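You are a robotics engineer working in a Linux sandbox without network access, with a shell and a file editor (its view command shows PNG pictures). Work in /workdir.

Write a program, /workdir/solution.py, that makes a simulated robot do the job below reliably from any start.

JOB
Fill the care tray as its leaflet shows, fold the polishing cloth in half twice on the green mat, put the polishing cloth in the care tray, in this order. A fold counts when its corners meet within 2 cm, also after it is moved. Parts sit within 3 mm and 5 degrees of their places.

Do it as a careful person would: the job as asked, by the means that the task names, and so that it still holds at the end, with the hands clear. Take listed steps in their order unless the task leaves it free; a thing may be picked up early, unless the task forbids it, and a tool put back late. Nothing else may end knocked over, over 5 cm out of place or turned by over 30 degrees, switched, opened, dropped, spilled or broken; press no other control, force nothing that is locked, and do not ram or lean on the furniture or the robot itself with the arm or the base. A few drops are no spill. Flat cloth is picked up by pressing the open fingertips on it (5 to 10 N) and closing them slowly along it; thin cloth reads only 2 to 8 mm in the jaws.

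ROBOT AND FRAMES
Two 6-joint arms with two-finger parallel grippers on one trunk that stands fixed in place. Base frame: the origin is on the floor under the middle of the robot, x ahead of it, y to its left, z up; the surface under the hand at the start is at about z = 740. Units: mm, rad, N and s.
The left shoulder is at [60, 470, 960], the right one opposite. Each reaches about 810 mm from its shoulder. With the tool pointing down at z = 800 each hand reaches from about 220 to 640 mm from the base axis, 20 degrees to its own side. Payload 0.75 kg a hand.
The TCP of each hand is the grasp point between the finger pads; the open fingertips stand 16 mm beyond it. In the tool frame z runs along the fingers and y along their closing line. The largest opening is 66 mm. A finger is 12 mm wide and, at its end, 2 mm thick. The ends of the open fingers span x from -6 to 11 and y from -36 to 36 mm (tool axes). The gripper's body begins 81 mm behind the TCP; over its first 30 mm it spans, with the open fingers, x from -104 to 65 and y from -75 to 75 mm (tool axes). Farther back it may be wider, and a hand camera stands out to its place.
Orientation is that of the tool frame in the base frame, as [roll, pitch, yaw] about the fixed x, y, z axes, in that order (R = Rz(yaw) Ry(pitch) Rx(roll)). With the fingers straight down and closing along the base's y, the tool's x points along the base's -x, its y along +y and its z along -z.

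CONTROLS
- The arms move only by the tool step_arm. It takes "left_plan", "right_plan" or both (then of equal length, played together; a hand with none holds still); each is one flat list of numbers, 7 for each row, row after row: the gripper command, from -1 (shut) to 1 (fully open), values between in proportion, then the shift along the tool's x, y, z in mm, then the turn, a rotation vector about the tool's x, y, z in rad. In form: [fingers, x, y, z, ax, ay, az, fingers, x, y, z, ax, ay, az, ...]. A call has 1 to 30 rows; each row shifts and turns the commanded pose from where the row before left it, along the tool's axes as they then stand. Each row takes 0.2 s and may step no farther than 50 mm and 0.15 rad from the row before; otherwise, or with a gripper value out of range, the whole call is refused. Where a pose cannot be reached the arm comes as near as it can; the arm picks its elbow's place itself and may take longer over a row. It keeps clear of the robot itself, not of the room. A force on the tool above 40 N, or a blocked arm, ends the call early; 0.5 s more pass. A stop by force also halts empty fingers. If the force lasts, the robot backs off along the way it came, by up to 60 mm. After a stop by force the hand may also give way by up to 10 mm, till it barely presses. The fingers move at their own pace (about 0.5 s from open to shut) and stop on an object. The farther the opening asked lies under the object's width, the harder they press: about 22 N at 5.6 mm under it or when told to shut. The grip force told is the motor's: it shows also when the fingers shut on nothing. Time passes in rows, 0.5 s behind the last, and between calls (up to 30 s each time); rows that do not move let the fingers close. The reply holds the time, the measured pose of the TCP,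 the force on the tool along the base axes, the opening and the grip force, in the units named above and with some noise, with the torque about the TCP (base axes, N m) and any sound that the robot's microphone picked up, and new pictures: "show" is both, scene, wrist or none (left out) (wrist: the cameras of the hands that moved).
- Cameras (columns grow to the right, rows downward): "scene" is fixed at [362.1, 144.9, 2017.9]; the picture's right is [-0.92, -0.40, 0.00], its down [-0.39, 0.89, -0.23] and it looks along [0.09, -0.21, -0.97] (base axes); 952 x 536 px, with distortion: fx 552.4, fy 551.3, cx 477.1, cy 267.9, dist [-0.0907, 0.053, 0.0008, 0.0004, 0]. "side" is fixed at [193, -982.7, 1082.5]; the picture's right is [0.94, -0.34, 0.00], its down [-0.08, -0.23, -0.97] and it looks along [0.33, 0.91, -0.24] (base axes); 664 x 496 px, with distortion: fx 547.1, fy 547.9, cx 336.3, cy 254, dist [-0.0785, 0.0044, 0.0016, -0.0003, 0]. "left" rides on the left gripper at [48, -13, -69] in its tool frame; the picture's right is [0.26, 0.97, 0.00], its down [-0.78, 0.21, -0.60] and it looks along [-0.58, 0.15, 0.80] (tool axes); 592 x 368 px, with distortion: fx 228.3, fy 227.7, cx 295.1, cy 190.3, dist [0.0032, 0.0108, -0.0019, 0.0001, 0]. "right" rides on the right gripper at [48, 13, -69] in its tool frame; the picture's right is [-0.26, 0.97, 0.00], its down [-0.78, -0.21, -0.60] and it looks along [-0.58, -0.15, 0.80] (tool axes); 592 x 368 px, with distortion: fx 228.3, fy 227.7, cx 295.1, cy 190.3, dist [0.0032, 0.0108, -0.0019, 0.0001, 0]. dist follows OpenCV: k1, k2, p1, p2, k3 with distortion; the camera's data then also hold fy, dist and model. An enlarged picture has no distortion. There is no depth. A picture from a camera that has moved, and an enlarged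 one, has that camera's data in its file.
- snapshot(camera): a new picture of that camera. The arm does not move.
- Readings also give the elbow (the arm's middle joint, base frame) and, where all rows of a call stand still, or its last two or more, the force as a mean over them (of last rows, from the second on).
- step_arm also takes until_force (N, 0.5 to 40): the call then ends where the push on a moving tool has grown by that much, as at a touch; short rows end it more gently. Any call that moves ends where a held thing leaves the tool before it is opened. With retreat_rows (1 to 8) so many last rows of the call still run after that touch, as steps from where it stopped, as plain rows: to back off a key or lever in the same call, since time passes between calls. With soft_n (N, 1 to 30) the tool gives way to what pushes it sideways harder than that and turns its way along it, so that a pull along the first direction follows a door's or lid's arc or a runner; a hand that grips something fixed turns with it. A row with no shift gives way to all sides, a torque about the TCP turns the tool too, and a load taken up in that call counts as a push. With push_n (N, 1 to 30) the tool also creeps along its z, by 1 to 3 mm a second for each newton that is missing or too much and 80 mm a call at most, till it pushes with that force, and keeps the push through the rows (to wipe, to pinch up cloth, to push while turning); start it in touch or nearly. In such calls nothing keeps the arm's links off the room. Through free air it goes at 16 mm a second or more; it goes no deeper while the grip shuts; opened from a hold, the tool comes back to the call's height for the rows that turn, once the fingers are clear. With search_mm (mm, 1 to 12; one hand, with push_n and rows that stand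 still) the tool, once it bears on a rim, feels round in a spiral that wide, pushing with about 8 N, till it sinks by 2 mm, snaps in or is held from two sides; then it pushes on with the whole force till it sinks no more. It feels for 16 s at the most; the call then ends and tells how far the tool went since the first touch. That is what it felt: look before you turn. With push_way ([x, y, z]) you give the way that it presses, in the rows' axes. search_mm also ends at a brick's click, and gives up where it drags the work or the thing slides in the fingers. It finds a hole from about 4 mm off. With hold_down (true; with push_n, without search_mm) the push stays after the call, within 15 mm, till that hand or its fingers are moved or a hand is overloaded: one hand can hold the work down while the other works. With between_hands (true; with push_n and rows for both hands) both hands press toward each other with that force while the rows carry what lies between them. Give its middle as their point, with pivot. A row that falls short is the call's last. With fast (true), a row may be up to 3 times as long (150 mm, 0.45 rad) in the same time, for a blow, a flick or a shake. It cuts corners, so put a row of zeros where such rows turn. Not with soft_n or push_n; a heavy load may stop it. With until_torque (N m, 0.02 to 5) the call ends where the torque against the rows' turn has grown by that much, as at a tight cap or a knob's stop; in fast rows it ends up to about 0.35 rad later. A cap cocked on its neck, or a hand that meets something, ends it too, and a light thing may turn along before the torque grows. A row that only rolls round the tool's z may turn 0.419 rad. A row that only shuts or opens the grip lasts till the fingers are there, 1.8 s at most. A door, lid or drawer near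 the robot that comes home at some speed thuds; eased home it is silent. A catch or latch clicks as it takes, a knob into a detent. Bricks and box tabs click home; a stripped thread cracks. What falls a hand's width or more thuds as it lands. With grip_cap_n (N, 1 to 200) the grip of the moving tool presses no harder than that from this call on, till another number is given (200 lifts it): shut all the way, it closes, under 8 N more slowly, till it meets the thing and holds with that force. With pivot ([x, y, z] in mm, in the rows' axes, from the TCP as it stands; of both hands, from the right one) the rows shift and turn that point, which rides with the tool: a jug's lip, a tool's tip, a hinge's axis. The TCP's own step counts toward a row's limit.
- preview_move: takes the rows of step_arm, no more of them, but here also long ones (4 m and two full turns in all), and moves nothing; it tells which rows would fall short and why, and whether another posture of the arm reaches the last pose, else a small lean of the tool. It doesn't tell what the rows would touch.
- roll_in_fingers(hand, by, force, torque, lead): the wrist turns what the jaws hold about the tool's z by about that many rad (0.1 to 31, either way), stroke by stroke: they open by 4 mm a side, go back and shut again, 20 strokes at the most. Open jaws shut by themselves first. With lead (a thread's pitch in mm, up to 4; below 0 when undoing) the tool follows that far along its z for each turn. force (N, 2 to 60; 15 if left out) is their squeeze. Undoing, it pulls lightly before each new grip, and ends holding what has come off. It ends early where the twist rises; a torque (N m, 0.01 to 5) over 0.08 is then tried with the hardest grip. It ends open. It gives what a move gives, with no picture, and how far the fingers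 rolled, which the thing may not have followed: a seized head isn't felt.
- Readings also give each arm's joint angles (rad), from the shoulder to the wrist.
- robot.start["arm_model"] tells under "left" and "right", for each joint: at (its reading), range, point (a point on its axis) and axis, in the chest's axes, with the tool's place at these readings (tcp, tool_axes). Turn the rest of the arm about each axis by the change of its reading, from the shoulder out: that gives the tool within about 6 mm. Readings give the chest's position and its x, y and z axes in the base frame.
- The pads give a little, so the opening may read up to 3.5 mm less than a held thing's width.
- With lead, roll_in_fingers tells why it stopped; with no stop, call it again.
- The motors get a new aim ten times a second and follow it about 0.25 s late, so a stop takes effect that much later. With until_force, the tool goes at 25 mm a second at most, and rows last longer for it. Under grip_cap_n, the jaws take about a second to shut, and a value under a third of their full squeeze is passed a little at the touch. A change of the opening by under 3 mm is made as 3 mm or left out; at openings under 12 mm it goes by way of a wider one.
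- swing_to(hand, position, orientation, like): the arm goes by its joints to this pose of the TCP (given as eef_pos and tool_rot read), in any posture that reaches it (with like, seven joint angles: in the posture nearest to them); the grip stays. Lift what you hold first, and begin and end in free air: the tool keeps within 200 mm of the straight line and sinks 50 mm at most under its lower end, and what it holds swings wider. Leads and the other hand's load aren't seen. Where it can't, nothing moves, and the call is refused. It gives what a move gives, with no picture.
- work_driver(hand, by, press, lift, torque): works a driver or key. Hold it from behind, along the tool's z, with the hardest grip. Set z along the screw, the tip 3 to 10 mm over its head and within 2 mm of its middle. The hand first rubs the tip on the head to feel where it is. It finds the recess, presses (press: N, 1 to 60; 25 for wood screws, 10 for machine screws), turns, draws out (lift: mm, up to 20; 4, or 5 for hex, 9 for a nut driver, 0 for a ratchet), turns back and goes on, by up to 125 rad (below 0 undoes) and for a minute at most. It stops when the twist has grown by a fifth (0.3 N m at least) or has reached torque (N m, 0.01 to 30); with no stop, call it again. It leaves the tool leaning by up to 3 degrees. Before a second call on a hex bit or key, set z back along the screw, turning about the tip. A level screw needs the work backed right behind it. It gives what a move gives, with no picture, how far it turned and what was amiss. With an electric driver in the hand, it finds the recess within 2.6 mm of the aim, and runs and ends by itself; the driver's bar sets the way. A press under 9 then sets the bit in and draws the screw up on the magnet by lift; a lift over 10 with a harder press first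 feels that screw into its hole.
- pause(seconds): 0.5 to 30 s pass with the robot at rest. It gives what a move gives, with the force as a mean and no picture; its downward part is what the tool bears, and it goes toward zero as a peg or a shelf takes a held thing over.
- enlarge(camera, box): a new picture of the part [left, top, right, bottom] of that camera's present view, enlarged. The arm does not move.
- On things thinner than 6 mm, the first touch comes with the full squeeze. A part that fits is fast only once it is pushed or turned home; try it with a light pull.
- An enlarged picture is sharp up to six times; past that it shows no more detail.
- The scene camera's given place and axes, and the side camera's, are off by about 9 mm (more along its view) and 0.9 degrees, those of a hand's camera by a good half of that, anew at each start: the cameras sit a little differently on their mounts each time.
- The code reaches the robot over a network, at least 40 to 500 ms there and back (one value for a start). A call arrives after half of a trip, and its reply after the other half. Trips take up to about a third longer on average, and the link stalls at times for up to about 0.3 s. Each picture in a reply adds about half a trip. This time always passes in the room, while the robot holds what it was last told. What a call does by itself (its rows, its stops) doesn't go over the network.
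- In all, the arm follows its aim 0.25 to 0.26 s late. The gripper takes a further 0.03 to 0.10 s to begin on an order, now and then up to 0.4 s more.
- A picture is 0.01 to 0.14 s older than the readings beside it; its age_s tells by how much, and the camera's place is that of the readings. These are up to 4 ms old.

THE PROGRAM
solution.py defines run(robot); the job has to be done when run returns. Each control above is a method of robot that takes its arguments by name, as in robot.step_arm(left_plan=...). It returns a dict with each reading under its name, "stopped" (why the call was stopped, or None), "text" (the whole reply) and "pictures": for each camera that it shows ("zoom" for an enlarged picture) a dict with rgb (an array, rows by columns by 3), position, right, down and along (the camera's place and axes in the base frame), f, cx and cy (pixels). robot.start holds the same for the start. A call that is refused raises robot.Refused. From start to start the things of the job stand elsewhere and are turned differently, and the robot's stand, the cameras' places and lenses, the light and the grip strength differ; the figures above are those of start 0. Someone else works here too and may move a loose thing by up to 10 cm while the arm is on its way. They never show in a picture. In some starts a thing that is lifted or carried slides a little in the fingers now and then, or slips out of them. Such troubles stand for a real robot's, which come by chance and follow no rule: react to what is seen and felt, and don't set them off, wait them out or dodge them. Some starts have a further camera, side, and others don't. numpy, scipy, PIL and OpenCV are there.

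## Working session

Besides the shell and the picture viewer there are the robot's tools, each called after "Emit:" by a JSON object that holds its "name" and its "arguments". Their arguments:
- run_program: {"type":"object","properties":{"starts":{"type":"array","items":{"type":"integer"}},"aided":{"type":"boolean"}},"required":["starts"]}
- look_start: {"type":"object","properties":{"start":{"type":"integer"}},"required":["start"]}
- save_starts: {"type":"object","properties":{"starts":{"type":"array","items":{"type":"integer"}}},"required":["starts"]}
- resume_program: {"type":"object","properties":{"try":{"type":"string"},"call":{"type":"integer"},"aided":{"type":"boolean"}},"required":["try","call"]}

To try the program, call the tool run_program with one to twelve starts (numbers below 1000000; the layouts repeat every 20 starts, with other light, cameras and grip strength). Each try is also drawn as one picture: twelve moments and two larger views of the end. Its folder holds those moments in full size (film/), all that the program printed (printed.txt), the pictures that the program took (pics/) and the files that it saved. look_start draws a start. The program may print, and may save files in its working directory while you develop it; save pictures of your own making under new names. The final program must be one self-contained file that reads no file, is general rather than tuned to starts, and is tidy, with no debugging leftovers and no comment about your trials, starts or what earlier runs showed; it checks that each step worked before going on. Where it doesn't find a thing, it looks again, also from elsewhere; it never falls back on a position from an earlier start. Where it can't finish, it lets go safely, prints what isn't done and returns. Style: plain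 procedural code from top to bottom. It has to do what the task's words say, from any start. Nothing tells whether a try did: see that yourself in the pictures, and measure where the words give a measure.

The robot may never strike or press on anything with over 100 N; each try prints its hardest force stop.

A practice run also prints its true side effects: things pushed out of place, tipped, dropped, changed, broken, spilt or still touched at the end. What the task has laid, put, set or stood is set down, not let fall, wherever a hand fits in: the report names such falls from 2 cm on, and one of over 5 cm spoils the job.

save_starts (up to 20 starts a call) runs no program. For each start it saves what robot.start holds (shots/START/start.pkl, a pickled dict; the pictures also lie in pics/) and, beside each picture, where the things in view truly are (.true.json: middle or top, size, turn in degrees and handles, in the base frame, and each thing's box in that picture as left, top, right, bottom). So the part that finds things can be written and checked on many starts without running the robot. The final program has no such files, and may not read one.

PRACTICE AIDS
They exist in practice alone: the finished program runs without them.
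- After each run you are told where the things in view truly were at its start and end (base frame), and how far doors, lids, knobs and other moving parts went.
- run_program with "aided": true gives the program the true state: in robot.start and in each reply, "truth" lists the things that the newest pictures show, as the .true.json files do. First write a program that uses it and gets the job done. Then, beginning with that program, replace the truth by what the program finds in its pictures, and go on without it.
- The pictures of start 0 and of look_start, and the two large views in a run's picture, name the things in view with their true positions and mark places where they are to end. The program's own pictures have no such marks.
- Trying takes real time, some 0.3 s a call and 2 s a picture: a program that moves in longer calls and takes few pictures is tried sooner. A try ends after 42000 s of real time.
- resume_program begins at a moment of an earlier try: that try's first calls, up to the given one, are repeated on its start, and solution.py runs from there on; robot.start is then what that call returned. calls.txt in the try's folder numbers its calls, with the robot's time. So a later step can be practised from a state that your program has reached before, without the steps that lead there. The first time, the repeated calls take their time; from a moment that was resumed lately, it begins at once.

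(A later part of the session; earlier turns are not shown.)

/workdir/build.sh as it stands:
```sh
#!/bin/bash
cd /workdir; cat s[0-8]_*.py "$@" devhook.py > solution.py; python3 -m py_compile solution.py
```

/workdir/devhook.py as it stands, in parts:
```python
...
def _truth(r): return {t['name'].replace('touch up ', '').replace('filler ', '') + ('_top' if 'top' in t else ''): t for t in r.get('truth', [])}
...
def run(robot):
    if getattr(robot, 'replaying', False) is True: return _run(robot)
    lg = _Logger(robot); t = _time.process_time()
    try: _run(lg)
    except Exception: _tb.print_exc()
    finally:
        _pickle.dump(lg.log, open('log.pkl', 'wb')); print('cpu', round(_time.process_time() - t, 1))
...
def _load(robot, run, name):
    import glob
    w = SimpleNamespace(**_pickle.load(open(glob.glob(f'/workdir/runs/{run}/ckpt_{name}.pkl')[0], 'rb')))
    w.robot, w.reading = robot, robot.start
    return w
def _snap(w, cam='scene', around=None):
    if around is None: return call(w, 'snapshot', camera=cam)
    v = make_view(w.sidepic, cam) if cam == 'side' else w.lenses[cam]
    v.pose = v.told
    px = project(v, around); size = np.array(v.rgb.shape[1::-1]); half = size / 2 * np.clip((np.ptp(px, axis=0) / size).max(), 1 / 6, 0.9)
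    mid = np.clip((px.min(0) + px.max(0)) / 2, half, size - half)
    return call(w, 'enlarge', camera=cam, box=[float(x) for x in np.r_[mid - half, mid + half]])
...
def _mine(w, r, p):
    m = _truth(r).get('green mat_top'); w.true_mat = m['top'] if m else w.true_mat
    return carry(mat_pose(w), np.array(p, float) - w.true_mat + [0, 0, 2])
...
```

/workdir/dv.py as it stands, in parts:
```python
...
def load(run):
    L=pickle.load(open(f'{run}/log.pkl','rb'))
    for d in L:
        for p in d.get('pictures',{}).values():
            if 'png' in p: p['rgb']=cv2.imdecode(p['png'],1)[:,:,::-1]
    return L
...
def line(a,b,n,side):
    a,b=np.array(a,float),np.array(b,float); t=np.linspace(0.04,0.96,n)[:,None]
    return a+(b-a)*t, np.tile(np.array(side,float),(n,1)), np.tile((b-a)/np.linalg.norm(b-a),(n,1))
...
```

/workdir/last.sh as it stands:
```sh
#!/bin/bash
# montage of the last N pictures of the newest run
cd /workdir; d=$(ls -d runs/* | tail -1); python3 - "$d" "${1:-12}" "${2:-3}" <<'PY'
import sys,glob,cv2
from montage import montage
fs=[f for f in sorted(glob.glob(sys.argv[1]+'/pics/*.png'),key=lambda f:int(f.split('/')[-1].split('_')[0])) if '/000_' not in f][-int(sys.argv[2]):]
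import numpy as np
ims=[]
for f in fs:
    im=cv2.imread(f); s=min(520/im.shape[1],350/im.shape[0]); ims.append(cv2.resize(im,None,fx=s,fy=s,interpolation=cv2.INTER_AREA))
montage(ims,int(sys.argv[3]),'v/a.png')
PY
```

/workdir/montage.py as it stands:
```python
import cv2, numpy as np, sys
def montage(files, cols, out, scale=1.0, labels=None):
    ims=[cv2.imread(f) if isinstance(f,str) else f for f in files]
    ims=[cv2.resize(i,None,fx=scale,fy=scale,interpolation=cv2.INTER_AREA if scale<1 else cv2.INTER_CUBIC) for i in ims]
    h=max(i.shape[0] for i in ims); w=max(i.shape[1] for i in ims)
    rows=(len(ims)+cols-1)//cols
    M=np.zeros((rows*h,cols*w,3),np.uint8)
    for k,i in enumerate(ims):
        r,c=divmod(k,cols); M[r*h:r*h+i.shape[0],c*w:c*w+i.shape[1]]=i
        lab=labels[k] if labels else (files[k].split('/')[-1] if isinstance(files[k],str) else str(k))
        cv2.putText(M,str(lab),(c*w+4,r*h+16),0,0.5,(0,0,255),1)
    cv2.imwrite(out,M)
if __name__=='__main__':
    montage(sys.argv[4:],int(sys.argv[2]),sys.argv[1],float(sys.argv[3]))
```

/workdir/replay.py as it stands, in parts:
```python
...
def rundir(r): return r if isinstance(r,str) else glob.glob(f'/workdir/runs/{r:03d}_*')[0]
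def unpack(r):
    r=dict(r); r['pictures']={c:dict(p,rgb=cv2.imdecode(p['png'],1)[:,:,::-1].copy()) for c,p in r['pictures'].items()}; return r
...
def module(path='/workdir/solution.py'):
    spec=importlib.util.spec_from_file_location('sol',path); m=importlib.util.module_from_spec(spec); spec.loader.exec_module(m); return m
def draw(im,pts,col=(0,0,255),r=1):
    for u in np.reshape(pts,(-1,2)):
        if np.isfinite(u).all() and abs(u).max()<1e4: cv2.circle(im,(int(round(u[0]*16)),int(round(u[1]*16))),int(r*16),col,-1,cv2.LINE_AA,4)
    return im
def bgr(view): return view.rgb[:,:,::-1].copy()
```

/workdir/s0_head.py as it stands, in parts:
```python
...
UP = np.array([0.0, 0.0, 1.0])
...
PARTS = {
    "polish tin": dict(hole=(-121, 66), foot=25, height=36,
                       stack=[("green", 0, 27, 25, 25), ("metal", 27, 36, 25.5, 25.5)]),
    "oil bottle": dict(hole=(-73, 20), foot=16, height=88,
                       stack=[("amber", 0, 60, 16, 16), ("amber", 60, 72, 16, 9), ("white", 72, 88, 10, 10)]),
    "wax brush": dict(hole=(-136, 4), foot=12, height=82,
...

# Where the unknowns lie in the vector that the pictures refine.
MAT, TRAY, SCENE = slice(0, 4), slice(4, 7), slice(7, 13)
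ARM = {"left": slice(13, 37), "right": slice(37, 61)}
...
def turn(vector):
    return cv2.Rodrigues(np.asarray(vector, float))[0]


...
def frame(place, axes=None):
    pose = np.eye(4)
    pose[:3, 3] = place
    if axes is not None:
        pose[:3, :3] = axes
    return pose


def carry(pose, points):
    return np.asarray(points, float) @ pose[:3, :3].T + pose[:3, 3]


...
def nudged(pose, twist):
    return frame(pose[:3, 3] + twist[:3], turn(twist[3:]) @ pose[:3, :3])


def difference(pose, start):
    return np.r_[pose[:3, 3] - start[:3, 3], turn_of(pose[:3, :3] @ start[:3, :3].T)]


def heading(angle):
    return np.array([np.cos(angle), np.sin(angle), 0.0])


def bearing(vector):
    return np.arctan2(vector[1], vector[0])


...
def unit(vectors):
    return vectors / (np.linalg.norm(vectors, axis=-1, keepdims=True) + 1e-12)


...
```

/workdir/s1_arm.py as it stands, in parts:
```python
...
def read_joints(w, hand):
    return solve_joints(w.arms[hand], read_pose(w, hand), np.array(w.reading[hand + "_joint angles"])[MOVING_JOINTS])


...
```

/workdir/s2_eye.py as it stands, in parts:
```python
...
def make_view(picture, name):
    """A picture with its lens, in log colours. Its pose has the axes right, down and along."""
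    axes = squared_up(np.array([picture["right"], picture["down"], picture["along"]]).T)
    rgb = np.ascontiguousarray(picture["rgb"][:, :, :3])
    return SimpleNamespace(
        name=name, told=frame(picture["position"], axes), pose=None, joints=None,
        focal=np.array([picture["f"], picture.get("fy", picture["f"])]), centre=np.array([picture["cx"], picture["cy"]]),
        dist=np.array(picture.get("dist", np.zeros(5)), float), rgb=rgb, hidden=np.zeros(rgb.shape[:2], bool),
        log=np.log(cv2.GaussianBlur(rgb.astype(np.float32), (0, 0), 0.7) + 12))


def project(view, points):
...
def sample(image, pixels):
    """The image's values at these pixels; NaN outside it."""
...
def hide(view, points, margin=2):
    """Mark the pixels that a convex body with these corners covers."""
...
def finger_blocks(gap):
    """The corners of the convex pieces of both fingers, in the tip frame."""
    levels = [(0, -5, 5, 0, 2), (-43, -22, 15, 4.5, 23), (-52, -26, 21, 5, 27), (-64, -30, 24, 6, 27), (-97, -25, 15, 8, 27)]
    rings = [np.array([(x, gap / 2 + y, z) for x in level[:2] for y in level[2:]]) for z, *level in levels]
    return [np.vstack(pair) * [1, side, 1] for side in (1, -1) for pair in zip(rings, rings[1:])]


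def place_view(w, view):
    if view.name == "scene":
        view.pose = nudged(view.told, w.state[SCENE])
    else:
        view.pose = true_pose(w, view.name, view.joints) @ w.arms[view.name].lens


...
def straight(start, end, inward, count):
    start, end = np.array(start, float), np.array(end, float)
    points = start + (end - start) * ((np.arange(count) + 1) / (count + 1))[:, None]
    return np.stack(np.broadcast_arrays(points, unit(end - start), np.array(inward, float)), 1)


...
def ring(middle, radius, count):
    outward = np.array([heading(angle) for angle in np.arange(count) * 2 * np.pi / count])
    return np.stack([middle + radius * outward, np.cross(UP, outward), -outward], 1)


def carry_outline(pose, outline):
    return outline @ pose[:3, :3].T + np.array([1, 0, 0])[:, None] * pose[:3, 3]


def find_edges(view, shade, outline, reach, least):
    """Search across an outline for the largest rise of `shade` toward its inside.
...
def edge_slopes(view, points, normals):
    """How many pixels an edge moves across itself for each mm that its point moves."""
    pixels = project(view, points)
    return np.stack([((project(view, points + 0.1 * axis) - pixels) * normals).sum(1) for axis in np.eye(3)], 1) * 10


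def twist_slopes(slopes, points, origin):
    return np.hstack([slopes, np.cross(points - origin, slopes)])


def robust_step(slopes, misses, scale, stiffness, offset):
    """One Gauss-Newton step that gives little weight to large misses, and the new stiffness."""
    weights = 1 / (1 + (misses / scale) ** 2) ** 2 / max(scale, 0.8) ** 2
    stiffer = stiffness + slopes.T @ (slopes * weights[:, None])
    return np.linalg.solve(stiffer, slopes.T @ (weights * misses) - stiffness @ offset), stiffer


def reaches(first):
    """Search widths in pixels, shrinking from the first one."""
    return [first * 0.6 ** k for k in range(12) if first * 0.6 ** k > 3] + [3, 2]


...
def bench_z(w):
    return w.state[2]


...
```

View /workdir/v/a.png

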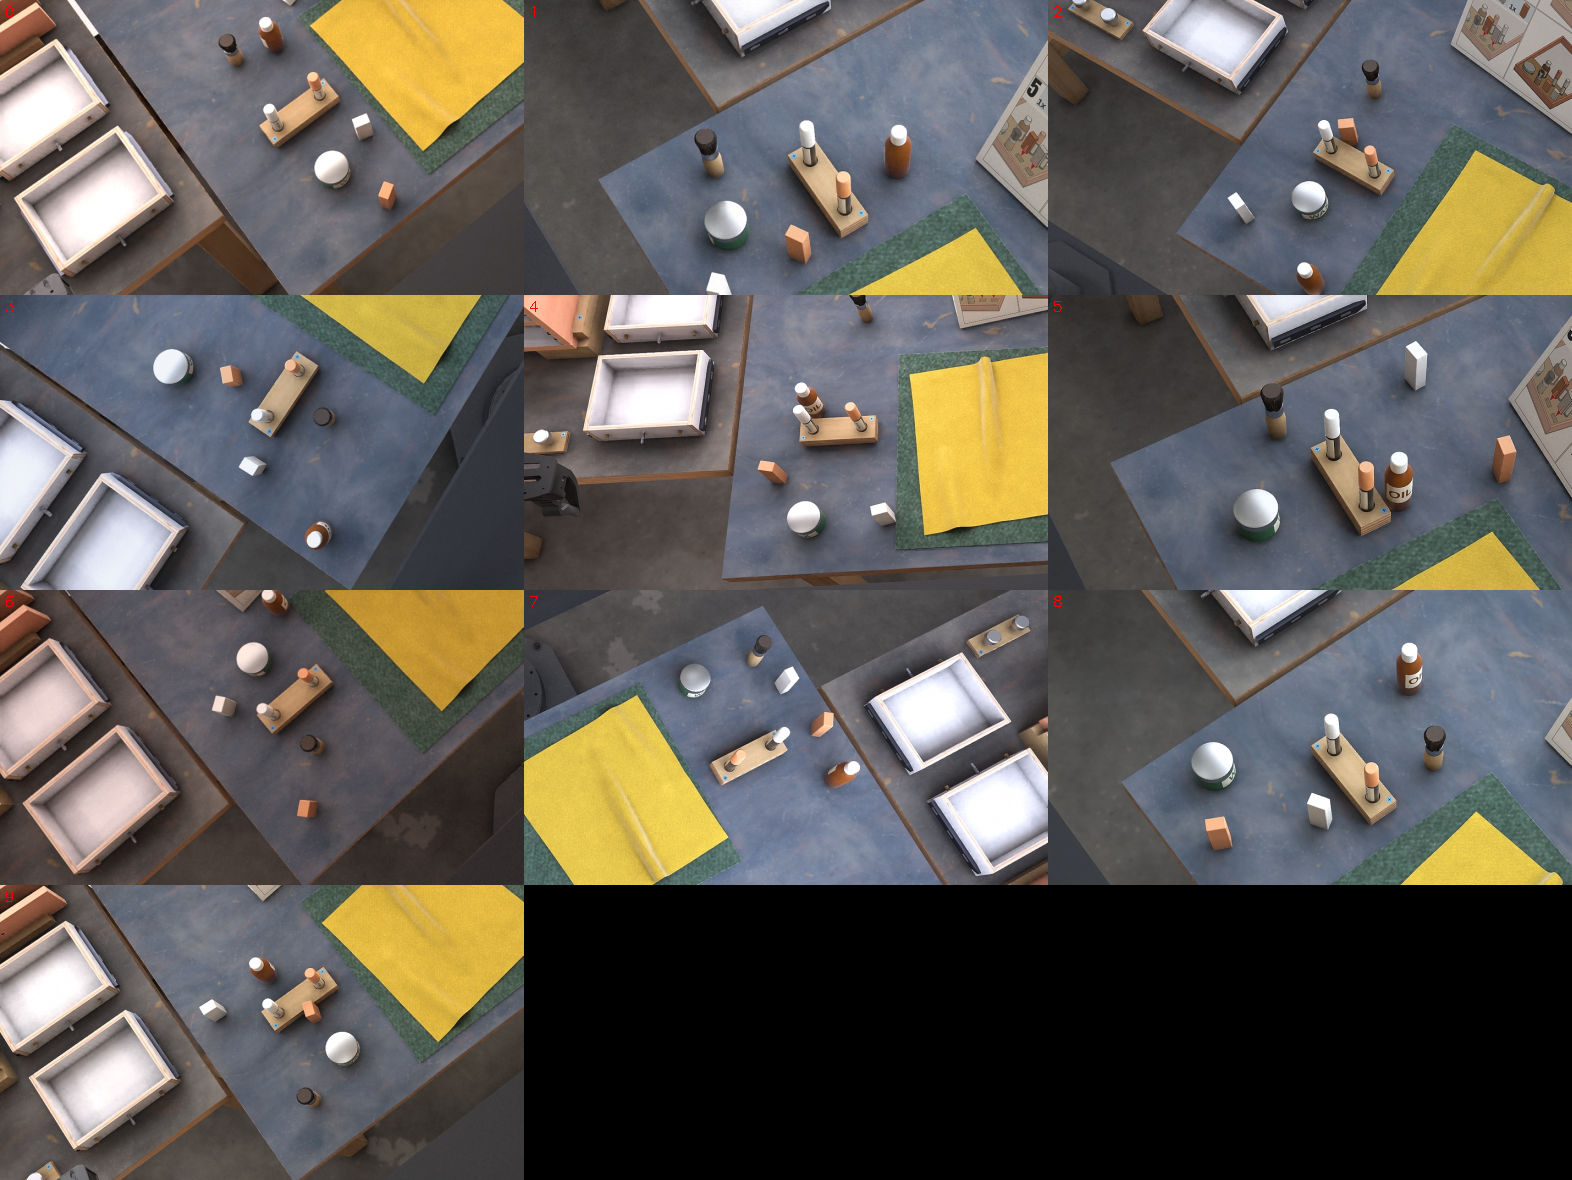

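View /workdir/v/b.png

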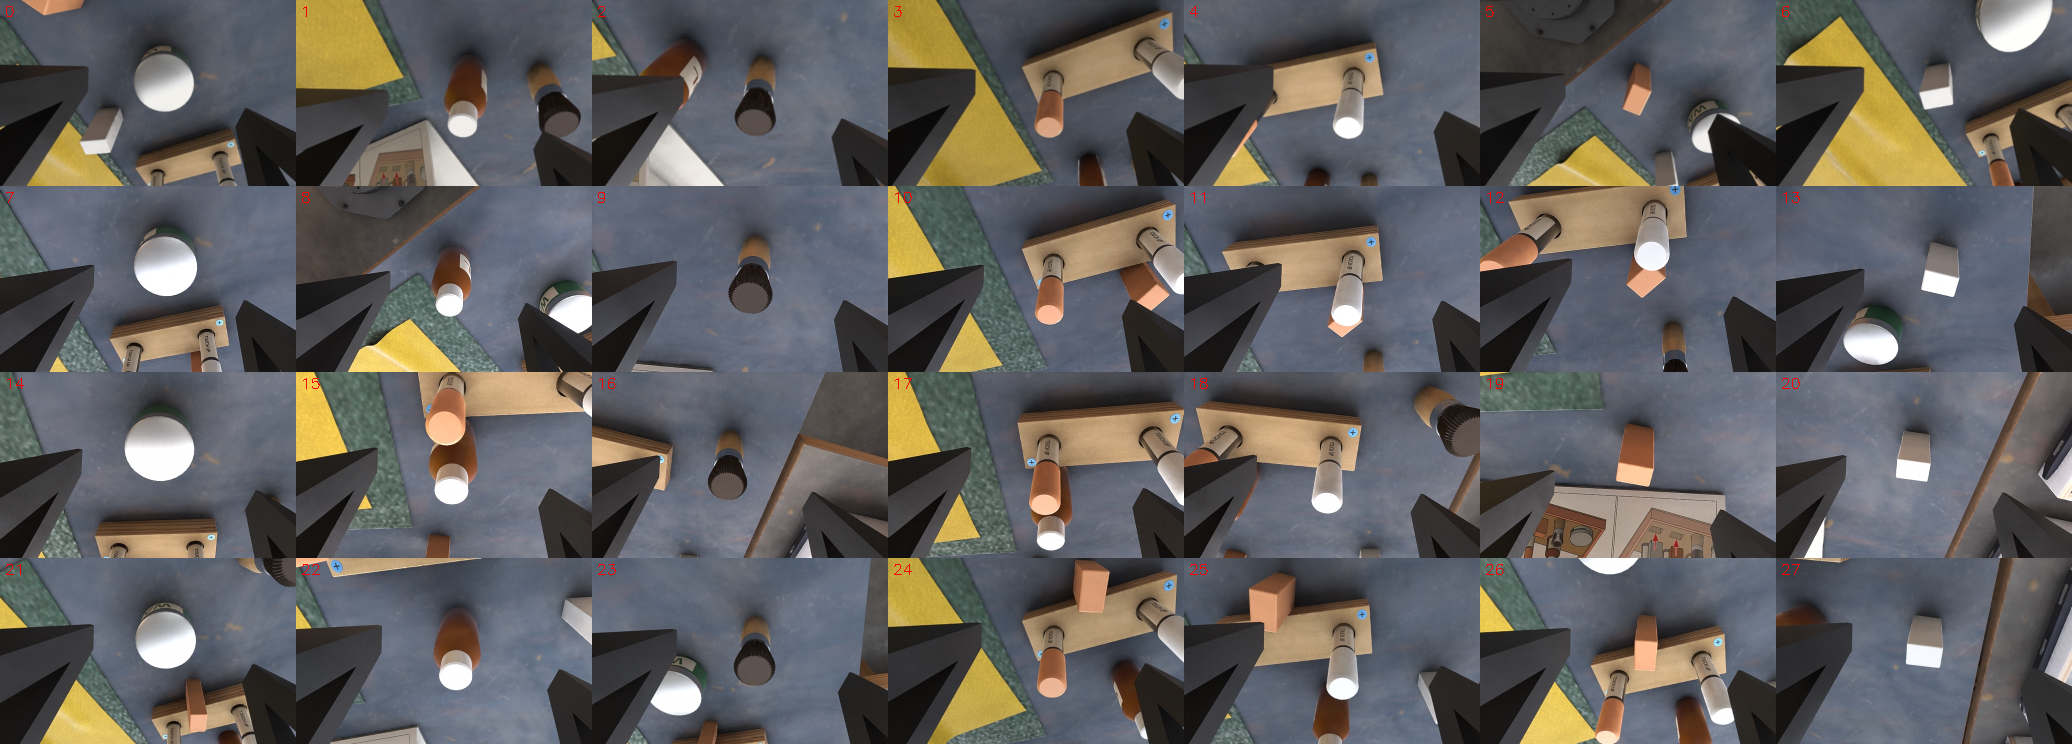

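```bash
cd /workdir && cat > s4_parts_eye.py <<'E'
# ---------------------------------------------------------------- seeing the parts
# A part's pose has its origin in the middle of its foot and z along its height.

def shape_of(name):
    return STAND if name == "stand" else PARTS[name]


def distance_to(name, pose, points):
    """Roughly how far these points lie outside that thing; below zero inside it."""
    shape, local = shape_of(name), (points - pose[:3, 3]) @ pose[:3, :3]
    height = local[..., 2]
    if "box" in shape:
        aside = (np.abs(local[..., :2]) - shape["box"]).max(-1)
    else:
        levels = np.array([piece[1:] for piece in shape["stack"]], float)
        aside = np.hypot(local[..., 0], local[..., 1]) - np.interp(height, levels[:, :2].ravel(), levels[:, 2:].ravel())
    return np.maximum(aside, np.maximum(-height, height - shape["height"]))


def pieces_of(name):
    """The thing as convex pieces: the colour and the corners of each."""
    shape = shape_of(name)
    if "box" in shape:
        (x, y), z = shape["box"], shape["height"]
        return [(shape["colour"], np.array([(i * x, j * y, k * z) for i in (-1, 1) for j in (-1, 1) for k in (0, 1)], float))]
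    return [(colour, np.vstack([ring(UP * low, lower, 16)[:, 0], ring(UP * high, upper, 16)[:, 0]]))
            for colour, low, high, lower, upper in shape["stack"]]


def own_outline(name, eye):
    """The edges and the limbs of a thing in its own frame, for a camera at `eye` in that frame."""
    shape, lines = shape_of(name), []
    if "box" in shape:
        corners = pieces_of(name)[0][1]
        for a, b in [(a, b) for a in range(8) for b in range(a) if a ^ b in (1, 2, 4)]:
            middle = (corners[a] + corners[b]) / 2
            lines.append(straight(corners[a], corners[b], unit(corners.mean(0) - middle),
                                  int(np.linalg.norm(corners[a] - corners[b]) / 3) + 2))
        return np.vstack(lines)
    for index, (colour, low, high, lower, upper) in enumerate(shape["stack"]):
        below = shape["stack"][index - 1] if index else None
        if below is None or below[0] != colour:
            radius = max(lower, below[4]) if below else lower
            lines.append(ring(UP * low, radius, int(12 + radius)))
        facing = (lower + (upper - lower) / (high - low) * (eye[2] - low)) / np.hypot(eye[0], eye[1])
        for sign in (-1, 1) if abs(facing) < 0.98 else ():
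            outward = heading(bearing(eye) + sign * np.arccos(facing))
            lines.append(straight(UP * low + lower * outward, UP * high + upper * outward, -outward, int((high - low) / 4) + 1))
    return np.vstack(lines + [ring(UP * high, upper, int(24 + 1.5 * upper))])


def visible_outline(w, view, name, pose):
    """Those rows of the thing's own outline that neither it nor another known thing covers."""
    eye = view.pose[:3, 3]
    outline = own_outline(name, carry(np.linalg.inv(pose), eye))
    points = carry(pose, outline[:, 0])
    rays = points[:, None] + unit(eye - points)[:, None] * np.r_[1:12, 12:130:3][:, None]
    free = distance_to(name, pose, rays).min(1) > -0.25
    for other, place in w.parts.items():
        if other != name:
            free &= distance_to(other, place, rays).min(1) > 1
    return outline[free]


def pixels_per_mm(view, point):
    return view.focal[0] / ((point - view.pose[:3, 3]) @ view.pose[:3, 2])


def fit_part(w, views, name, guess, spread, reach):
    """Fit a part's edges in these pictures. `spread` holds, as columns, the twists by which it may be off.

    Returns the pose and the share of its visible edges that were found where that pose has them."""
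    pose, amounts = guess, np.zeros(spread.shape[1])
    for width in reaches(reach * pixels_per_mm(views[-1], guess[:3, 3])):
        edges = []
        for view in views:
            outline = visible_outline(w, view, name, pose)
            pixels, normals, found, visible = find_edges(view, view.tint, carry_outline(pose, outline), width, 0.07)
            edges.append((view, outline[found & visible, 0], pixels[found & visible], normals[found & visible], visible.sum()))
        for scale in (width, width / 2, width / 3):
            rows, misses = [], []
            for view, own, pixels, normals, _ in edges:
                points = carry(pose, own)
                rows.append(twist_slopes(edge_slopes(view, points, normals), points, pose[:3, 3]) @ spread)
                misses.append(((pixels - project(view, points)) * normals).sum(1))
            misses = np.concatenate(misses)
            amounts = amounts + robust_step(np.vstack(rows), misses, max(scale, 1), np.eye(len(amounts)), amounts)[0]
            pose = nudged(guess, spread @ amounts)
    near = max(1.0, 0.45 * pixels_per_mm(views[-1], pose[:3, 3]))
    return pose, (np.abs(misses) < near).sum() / max(25, sum(edge[4] for edge in edges))


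def on_the_level(shift, swing=0.4):
    """The spread of a thing that may have shifted and turned on a level top."""
    return np.diag([shift, shift, 0.3, 0.002, 0.002, swing])
E
python3 - <<'E'
s=open('s0_head.py').read()
s=s.replace('''
# Where the unknowns lie''','''STAND = dict(box=(18, 60), height=22, colour="wood")

# Where the unknowns lie''')
open('s0_head.py','w').write(s)
s=open('s2_eye.py').read()
s=s.replace('''    return SimpleNamespace(
        name=name, told''','''    log = np.log(cv2.GaussianBlur(rgb.astype(np.float32), (0, 0), 0.7) + 12)
    red, green, blue = np.moveaxis(log, -1, 0)
    return SimpleNamespace(
        name=name, told''').replace('''        log=np.log(cv2.GaussianBlur(rgb.astype(np.float32), (0, 0), 0.7) + 12))''','''        log=log, tint=np.stack([0.6 * green, red - green, blue - green], -1))''')
open('s2_eye.py','w').write(s)
E
cat > dd.py <<'E'
# offline access to recorded runs
from replay import *
import subprocess, copy
from types import SimpleNamespace
subprocess.run('cd /workdir; (cat s[0-8]_*.py; echo "def run(robot): pass"; cat devhook.py) > /tmp/lib.py', shell=True)
S = module('/tmp/lib.py')
STARTS=(1,3,4,5,7,8,13,15,16,18)
def world(run, name):
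    w = SimpleNamespace(**pickle.load(open(f'/workdir/runs/{run}/ckpt_{name}.pkl','rb'))); w.log=pickle.load(open(f'/workdir/runs/{run}/log.pkl','rb')); return w
def view_of(w, k):
    name, kw, r = w.log[k]; r = unpack(r); cam = kw['camera']
    if 'left_eef_pos' in r: w.reading = r
    else: w.reading = next(x[2] for x in w.log[k::-1] if 'left_eef_pos' in x[2])
    v = S.make_view(list(r['pictures'].values())[0], cam)
    if cam != 'scene': v.joints = S.read_joints(w, cam)
    S.place_view(w, v)
    if cam != 'scene':
        for b in S.finger_blocks(w.reading[cam + '_finger_gap']): S.hide(v, S.carry(v.pose @ np.linalg.inv(w.arms[cam].lens), b), int(2 + v.focal[0] / 200))
    return v
def true_parts(w):
    T = {}
    for x in w.log: T.update(S._truth(x[2]))
    w.true_mat = T['green mat_top']['top']; P = {}
    for n, s in S.PARTS.items():
        if n in T:
            p = S._mine(w, {}, T[n]['centre']) - S.UP * s['height'] / 2; p[2] = S.bench_z(w) + (4 if 'pen' in n else 0)
            P[n] = S.frame(p, S.turn(S.UP * (np.radians(T[n]['yaw'] + 90) + w.state[3])))
    P['stand'] = S.frame([*((P['beech pen'] + P['white pen'])[:2, 3] / 2), S.bench_z(w)], S.turn(S.UP * w.state[3]))
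    return P
def overlay(w, v, name, pose, size=260, mark=True):
    o = S.visible_outline(w, v, name, pose); px = S.project(v, S.carry(pose, o[:, 0]))
    c = (px.min(0) + px.max(0)) / 2; k = size / (np.ptp(px, axis=0).max() + 24)
    M = np.array([[k, 0, size / 2 - k * c[0]], [0, k, size / 2 - k * c[1]]])
    im = cv2.warpAffine(bgr(v), M, (size, size), flags=cv2.INTER_CUBIC)
    return draw(im, px * k + M[:, 2], (0, 255, 0), 0.8) if mark else im
E
cat > d6.py <<'E'
from dd import *
ims=[]
for s in (1,4,8):
    w=world(f'024_start{s}','survey'); w.parts=true_parts(w)
    for k,n in zip(range(54,67,2),S.PARTS):
        v=view_of(w,k); p,q=S.fit_part(w,[v],n,w.parts[n],S.on_the_level(4),4)
        print(s,n,S.difference(p,w.parts[n])*[1,1,1,57,57,57],round(q,2)); ims.append(overlay(w,v,n,p,290))
montage(ims,7,'v/a.png')
E
python3 d6.py; python3 - <<'E'
import json,glob
for s in (8,13,12,0):
  for f in glob.glob(f'/workdir/shots/{s}/pics/*.true.json'):
    for t in json.load(open(f))['things']:
        if 'leaflet' in t['name']: print(s,t)
E
```

```text
1 polish tin [ 0.03  0.17 -0.01 -0.03 -0.04  3.19] 0.79
1 oil bottle [ -0.82   0.72  -0.03   0.01  -0.   -15.53] 0.38
1 wax brush [ 2.35 -0.48  0.09  0.02  0.04 -0.27] 0.32
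1 beech pen [ 0.19  0.28 -0.05 -0.   -0.02 -4.43] 0.65
1 white pen [-0.    0.21  0.01 -0.02  0.   11.51] 0.47
1 beech stick [ 1.51 -0.55 -0.01 -0.02  0.06  1.71] 0.76
1 white stick [ 0.39  0.53 -0.    0.03  0.01 -0.71] 0.78
4 polish tin [-1.04  0.79 -0.01 -0.02 -0.03  5.93] 0.82
4 oil bottle [ 1.11 -1.2  -0.    0.    0.   15.65] 0.14
4 wax brush [ 0.64  0.34 -0.03 -0.01 -0.04 -2.48] 0.23
4 beech pen [ 0.03  0.73  0.   -0.   -0.02 -2.52] 0.77
4 white pen [ -0.24   0.63  -0.03  -0.01  -0.02 -14.4 ] 0.74
4 beech stick [-0.84  1.52 -0.09  0.02 -0.01  2.7 ] 0.71
4 white stick [ 1.43 -0.01  0.15 -0.05  0.   -0.24] 1.0
8 polish tin [-0.55  0.25 -0.01  0.   -0.02  0.7 ] 0.79
8 oil bottle [-0.43  0.3  -0.01  0.09  0.03 -4.84] 0.78
8 wax brush [-1.21 -0.78 -0.    0.01 -0.01  0.  ] 0.48
8 beech pen [-1.1   0.04 -0.07 -0.11 -0.01  8.12] 0.74
8 white pen [-0.83 -0.06 -0.07 -0.05 -0.04  0.03] 0.71
8 beech stick [ 0.67 -0.63 -0.18 -0.04 -0.02 -0.69] 0.82
8 white stick [ 0.97 -0.61  0.08 -0.02 -0.05  0.49] 0.98
```

View /workdir/v/a.png

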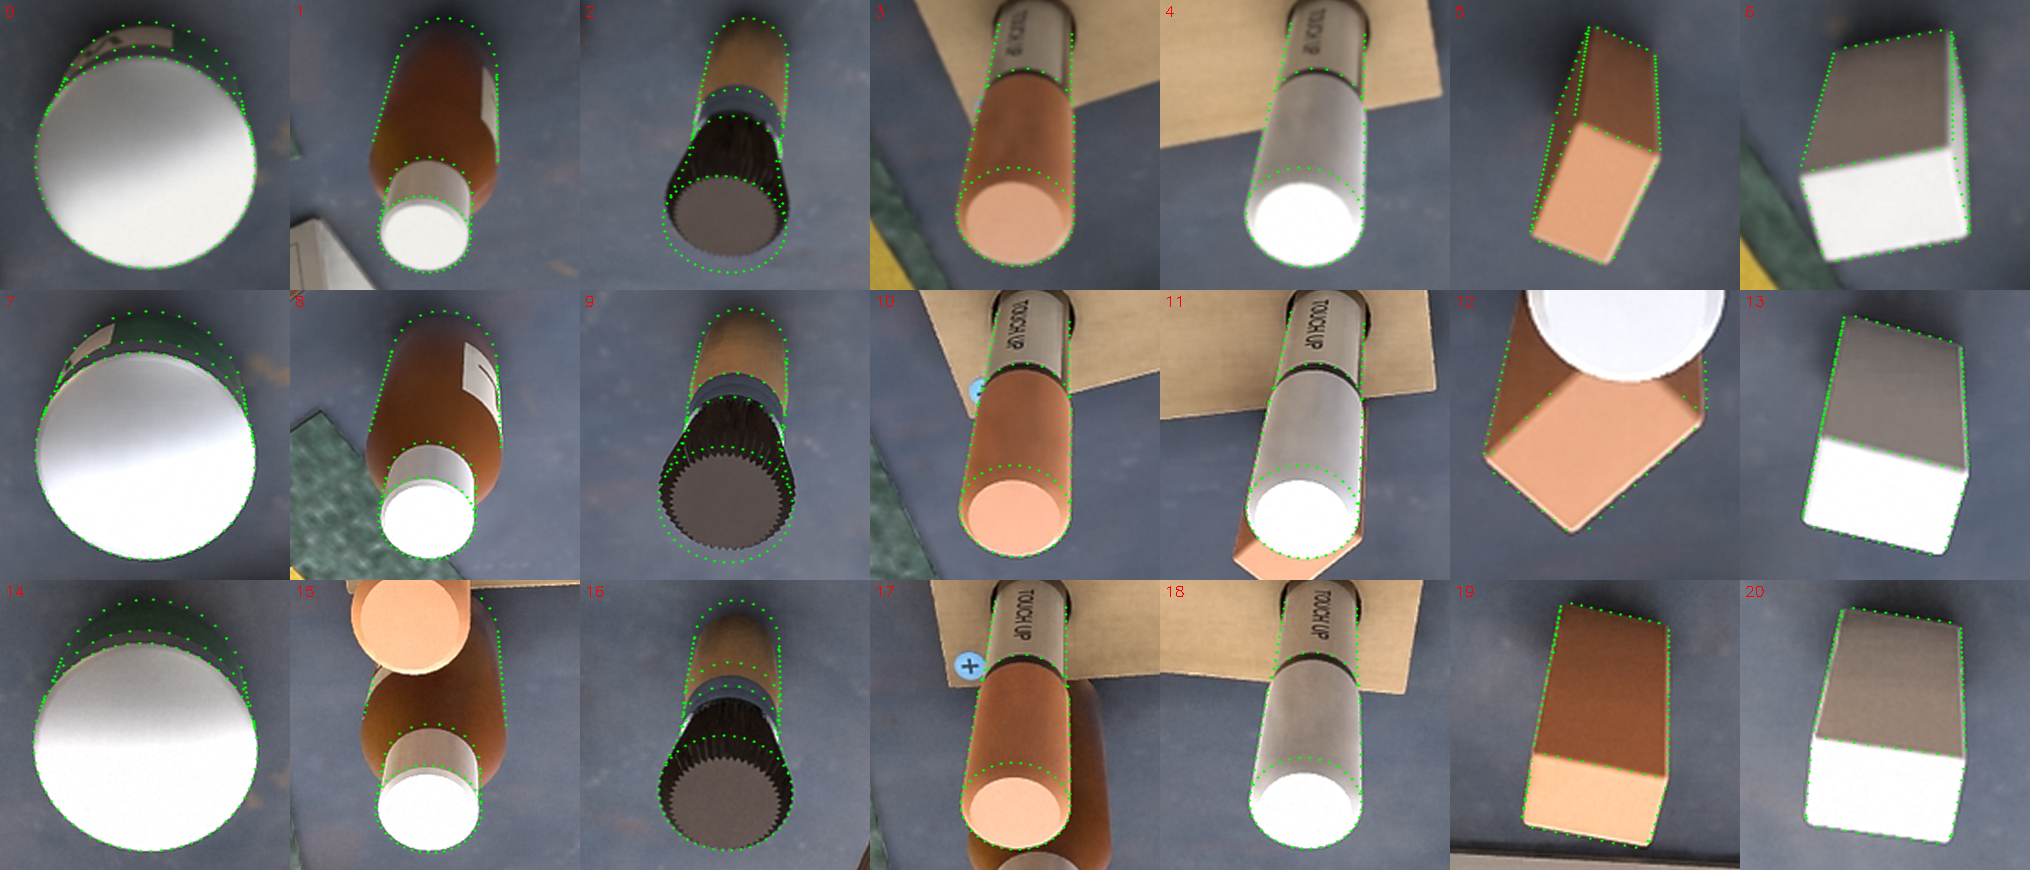

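```bash
cd /workdir && cat > t4.py <<'E'

def run(robot):
    w = _load(robot, '009_start12', 'survey')
    T = _truth(_snap(w))
    for name in PARTS:
        p = np.array(T[name]['centre'], float)
        _snap(w, 'side', p + np.array([(0, 0, 50), (0, 0, -50)]))
    _snap(w, 'side', np.array([(680, 0, 740), (1000, 0, 1030.)]))
    print(_truth(w.robot.log[-1][2]).get('care kit leaflet'))
E
./build.sh t4.py
```

```text
(no output)
```

Emit:
{"name": "resume_program", "arguments": {"try": "009_start12", "call": 50, "aided": true}}

```text
start 12: the program ran to its end; ended at 105 s after 9 calls; force stops 0; side effects: none; picture: runs/025_start12/film.png
truly, at the start (base frame, mm): polish tin middle [421.0, 244.0, 758.0], turned 155.0 degrees; oil bottle middle [331.0, 229.0, 784.0], turned -67.0 degrees; wax brush middle [479.0, 377.0, 781.0], turned -111.0 degrees; beech touch up pen middle [500.0, 220.0, 792.0], turned -90.0 degrees; white touch up pen middle [500.0, 300.0, 792.0], turned -90.0 degrees; beech filler stick middle [665.0, 277.0, 770.0], turned -81.0 degrees; white filler stick middle [698.0, 192.0, 770.0], turned -148.0 degrees; polishing cloth middle [475.0, -19.0, 744.0], its own corners [[323.0, 108.0, 743.0], [340.0, -169.0, 743.0], [626.0, -137.0, 743.0], [611.0, 118.0, 743.0]], 94% lying open; green mat top [470.0, -15.0, 742.0], turned -90.0 degrees; care tray top [526.0, -320.0, 744.0], turned -90.0 degrees; care tray middle [470.0, -320.0, 755.0], turned -90.0 degrees; small drawer box middle [570.0, 580.0, 762.0], turned -90.0 degrees
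truly, at the end (base frame, mm): polish tin middle [421.0, 244.0, 758.0], turned 155.0 degrees; oil bottle middle [331.0, 229.0, 784.0], turned -67.0 degrees; wax brush middle [479.0, 377.0, 781.0], turned -111.0 degrees; beech touch up pen middle [500.0, 220.0, 792.0], turned -90.0 degrees; white touch up pen middle [500.0, 300.0, 792.0], turned -90.0 degrees; beech filler stick middle [665.0, 277.0, 770.0], turned -81.0 degrees; white filler stick middle [698.0, 192.0, 770.0], turned -148.0 degrees; polishing cloth middle [475.0, -19.0, 744.0], its own corners [[323.0, 108.0, 743.0], [340.0, -169.0, 743.0], [626.0, -137.0, 743.0], [611.0, 118.0, 743.0]], 94% lying open; green mat top [470.0, -15.0, 742.0], turned -90.0 degrees; care tray top [526.0, -320.0, 744.0], turned -90.0 degrees; riser side middle [365.0, -630.0, 780.0], turned 90.0 degrees; riser divider middle [435.0, -630.0, 780.0], turned 90.0 degrees; riser side middle [505.0, -630.0, 780.0], turned 90.0 degrees; care tray middle [470.0, -320.0, 755.0], turned -90.0 degrees; small drawer box middle [570.0, 580.0, 762.0], turned -90.0 degrees
None
cpu 0.4
```

```bash
cd /workdir && cat > d7.py <<'E'
from dd import *
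L=pickle.load(open(rundir(25)+'/log.pkl','rb')); T=S._truth(L[1][2]); ims=[]
for k,n in zip(range(2,9),S.PARTS):
    v=S.make_view(unpack(L[k][2])['pictures']['zoom'],'side'); v.pose=v.told
    p=np.array(T[n]['centre'],float); p[2]=740+(4 if 'pen' in n else 0); d=S.unit((p-v.pose[:3,3])*[1,1,0]); r=np.cross(d,S.UP)
    K=6; xs=np.arange(-45,45,1/K); zs=np.arange(125,-30,-1/K)
    P=p+xs[None,:,None]*r+zs[:,None,None]*S.UP
    im=np.nan_to_num(S.sample(bgr(v),S.project(v,P))).astype(np.uint8)
    for z in range(-30,125,10): cv2.line(im,(0,(125-z)*K),(25,(125-z)*K),(0,255,0),1); cv2.putText(im,str(z),(26,(125-z)*K+4),0,.45,(0,255,0))
    for x in range(-40,45,10): cv2.line(im,((x+45)*K,0),((x+45)*K,15),(0,255,0),1)
    print(n,np.degrees(np.arcsin(S.unit(v.pose[:3,3]-p)[2]))); ims.append(im)
montage([ims[0],ims[1],ims[2],ims[3]],4,'v/a.png')
E
python3 d7.py; ./last.sh 1 1; cp v/a.png v/b.png; python3 d7.py >/dev/null
```

```text
polish tin 25.02188852999441
oil bottle 25.21201612521095
wax brush 22.63225443935497
beech pen 25.3048495727374
white pen 23.777284722199365
beech stick 23.995613009322263
white stick 25.459803379758778
```

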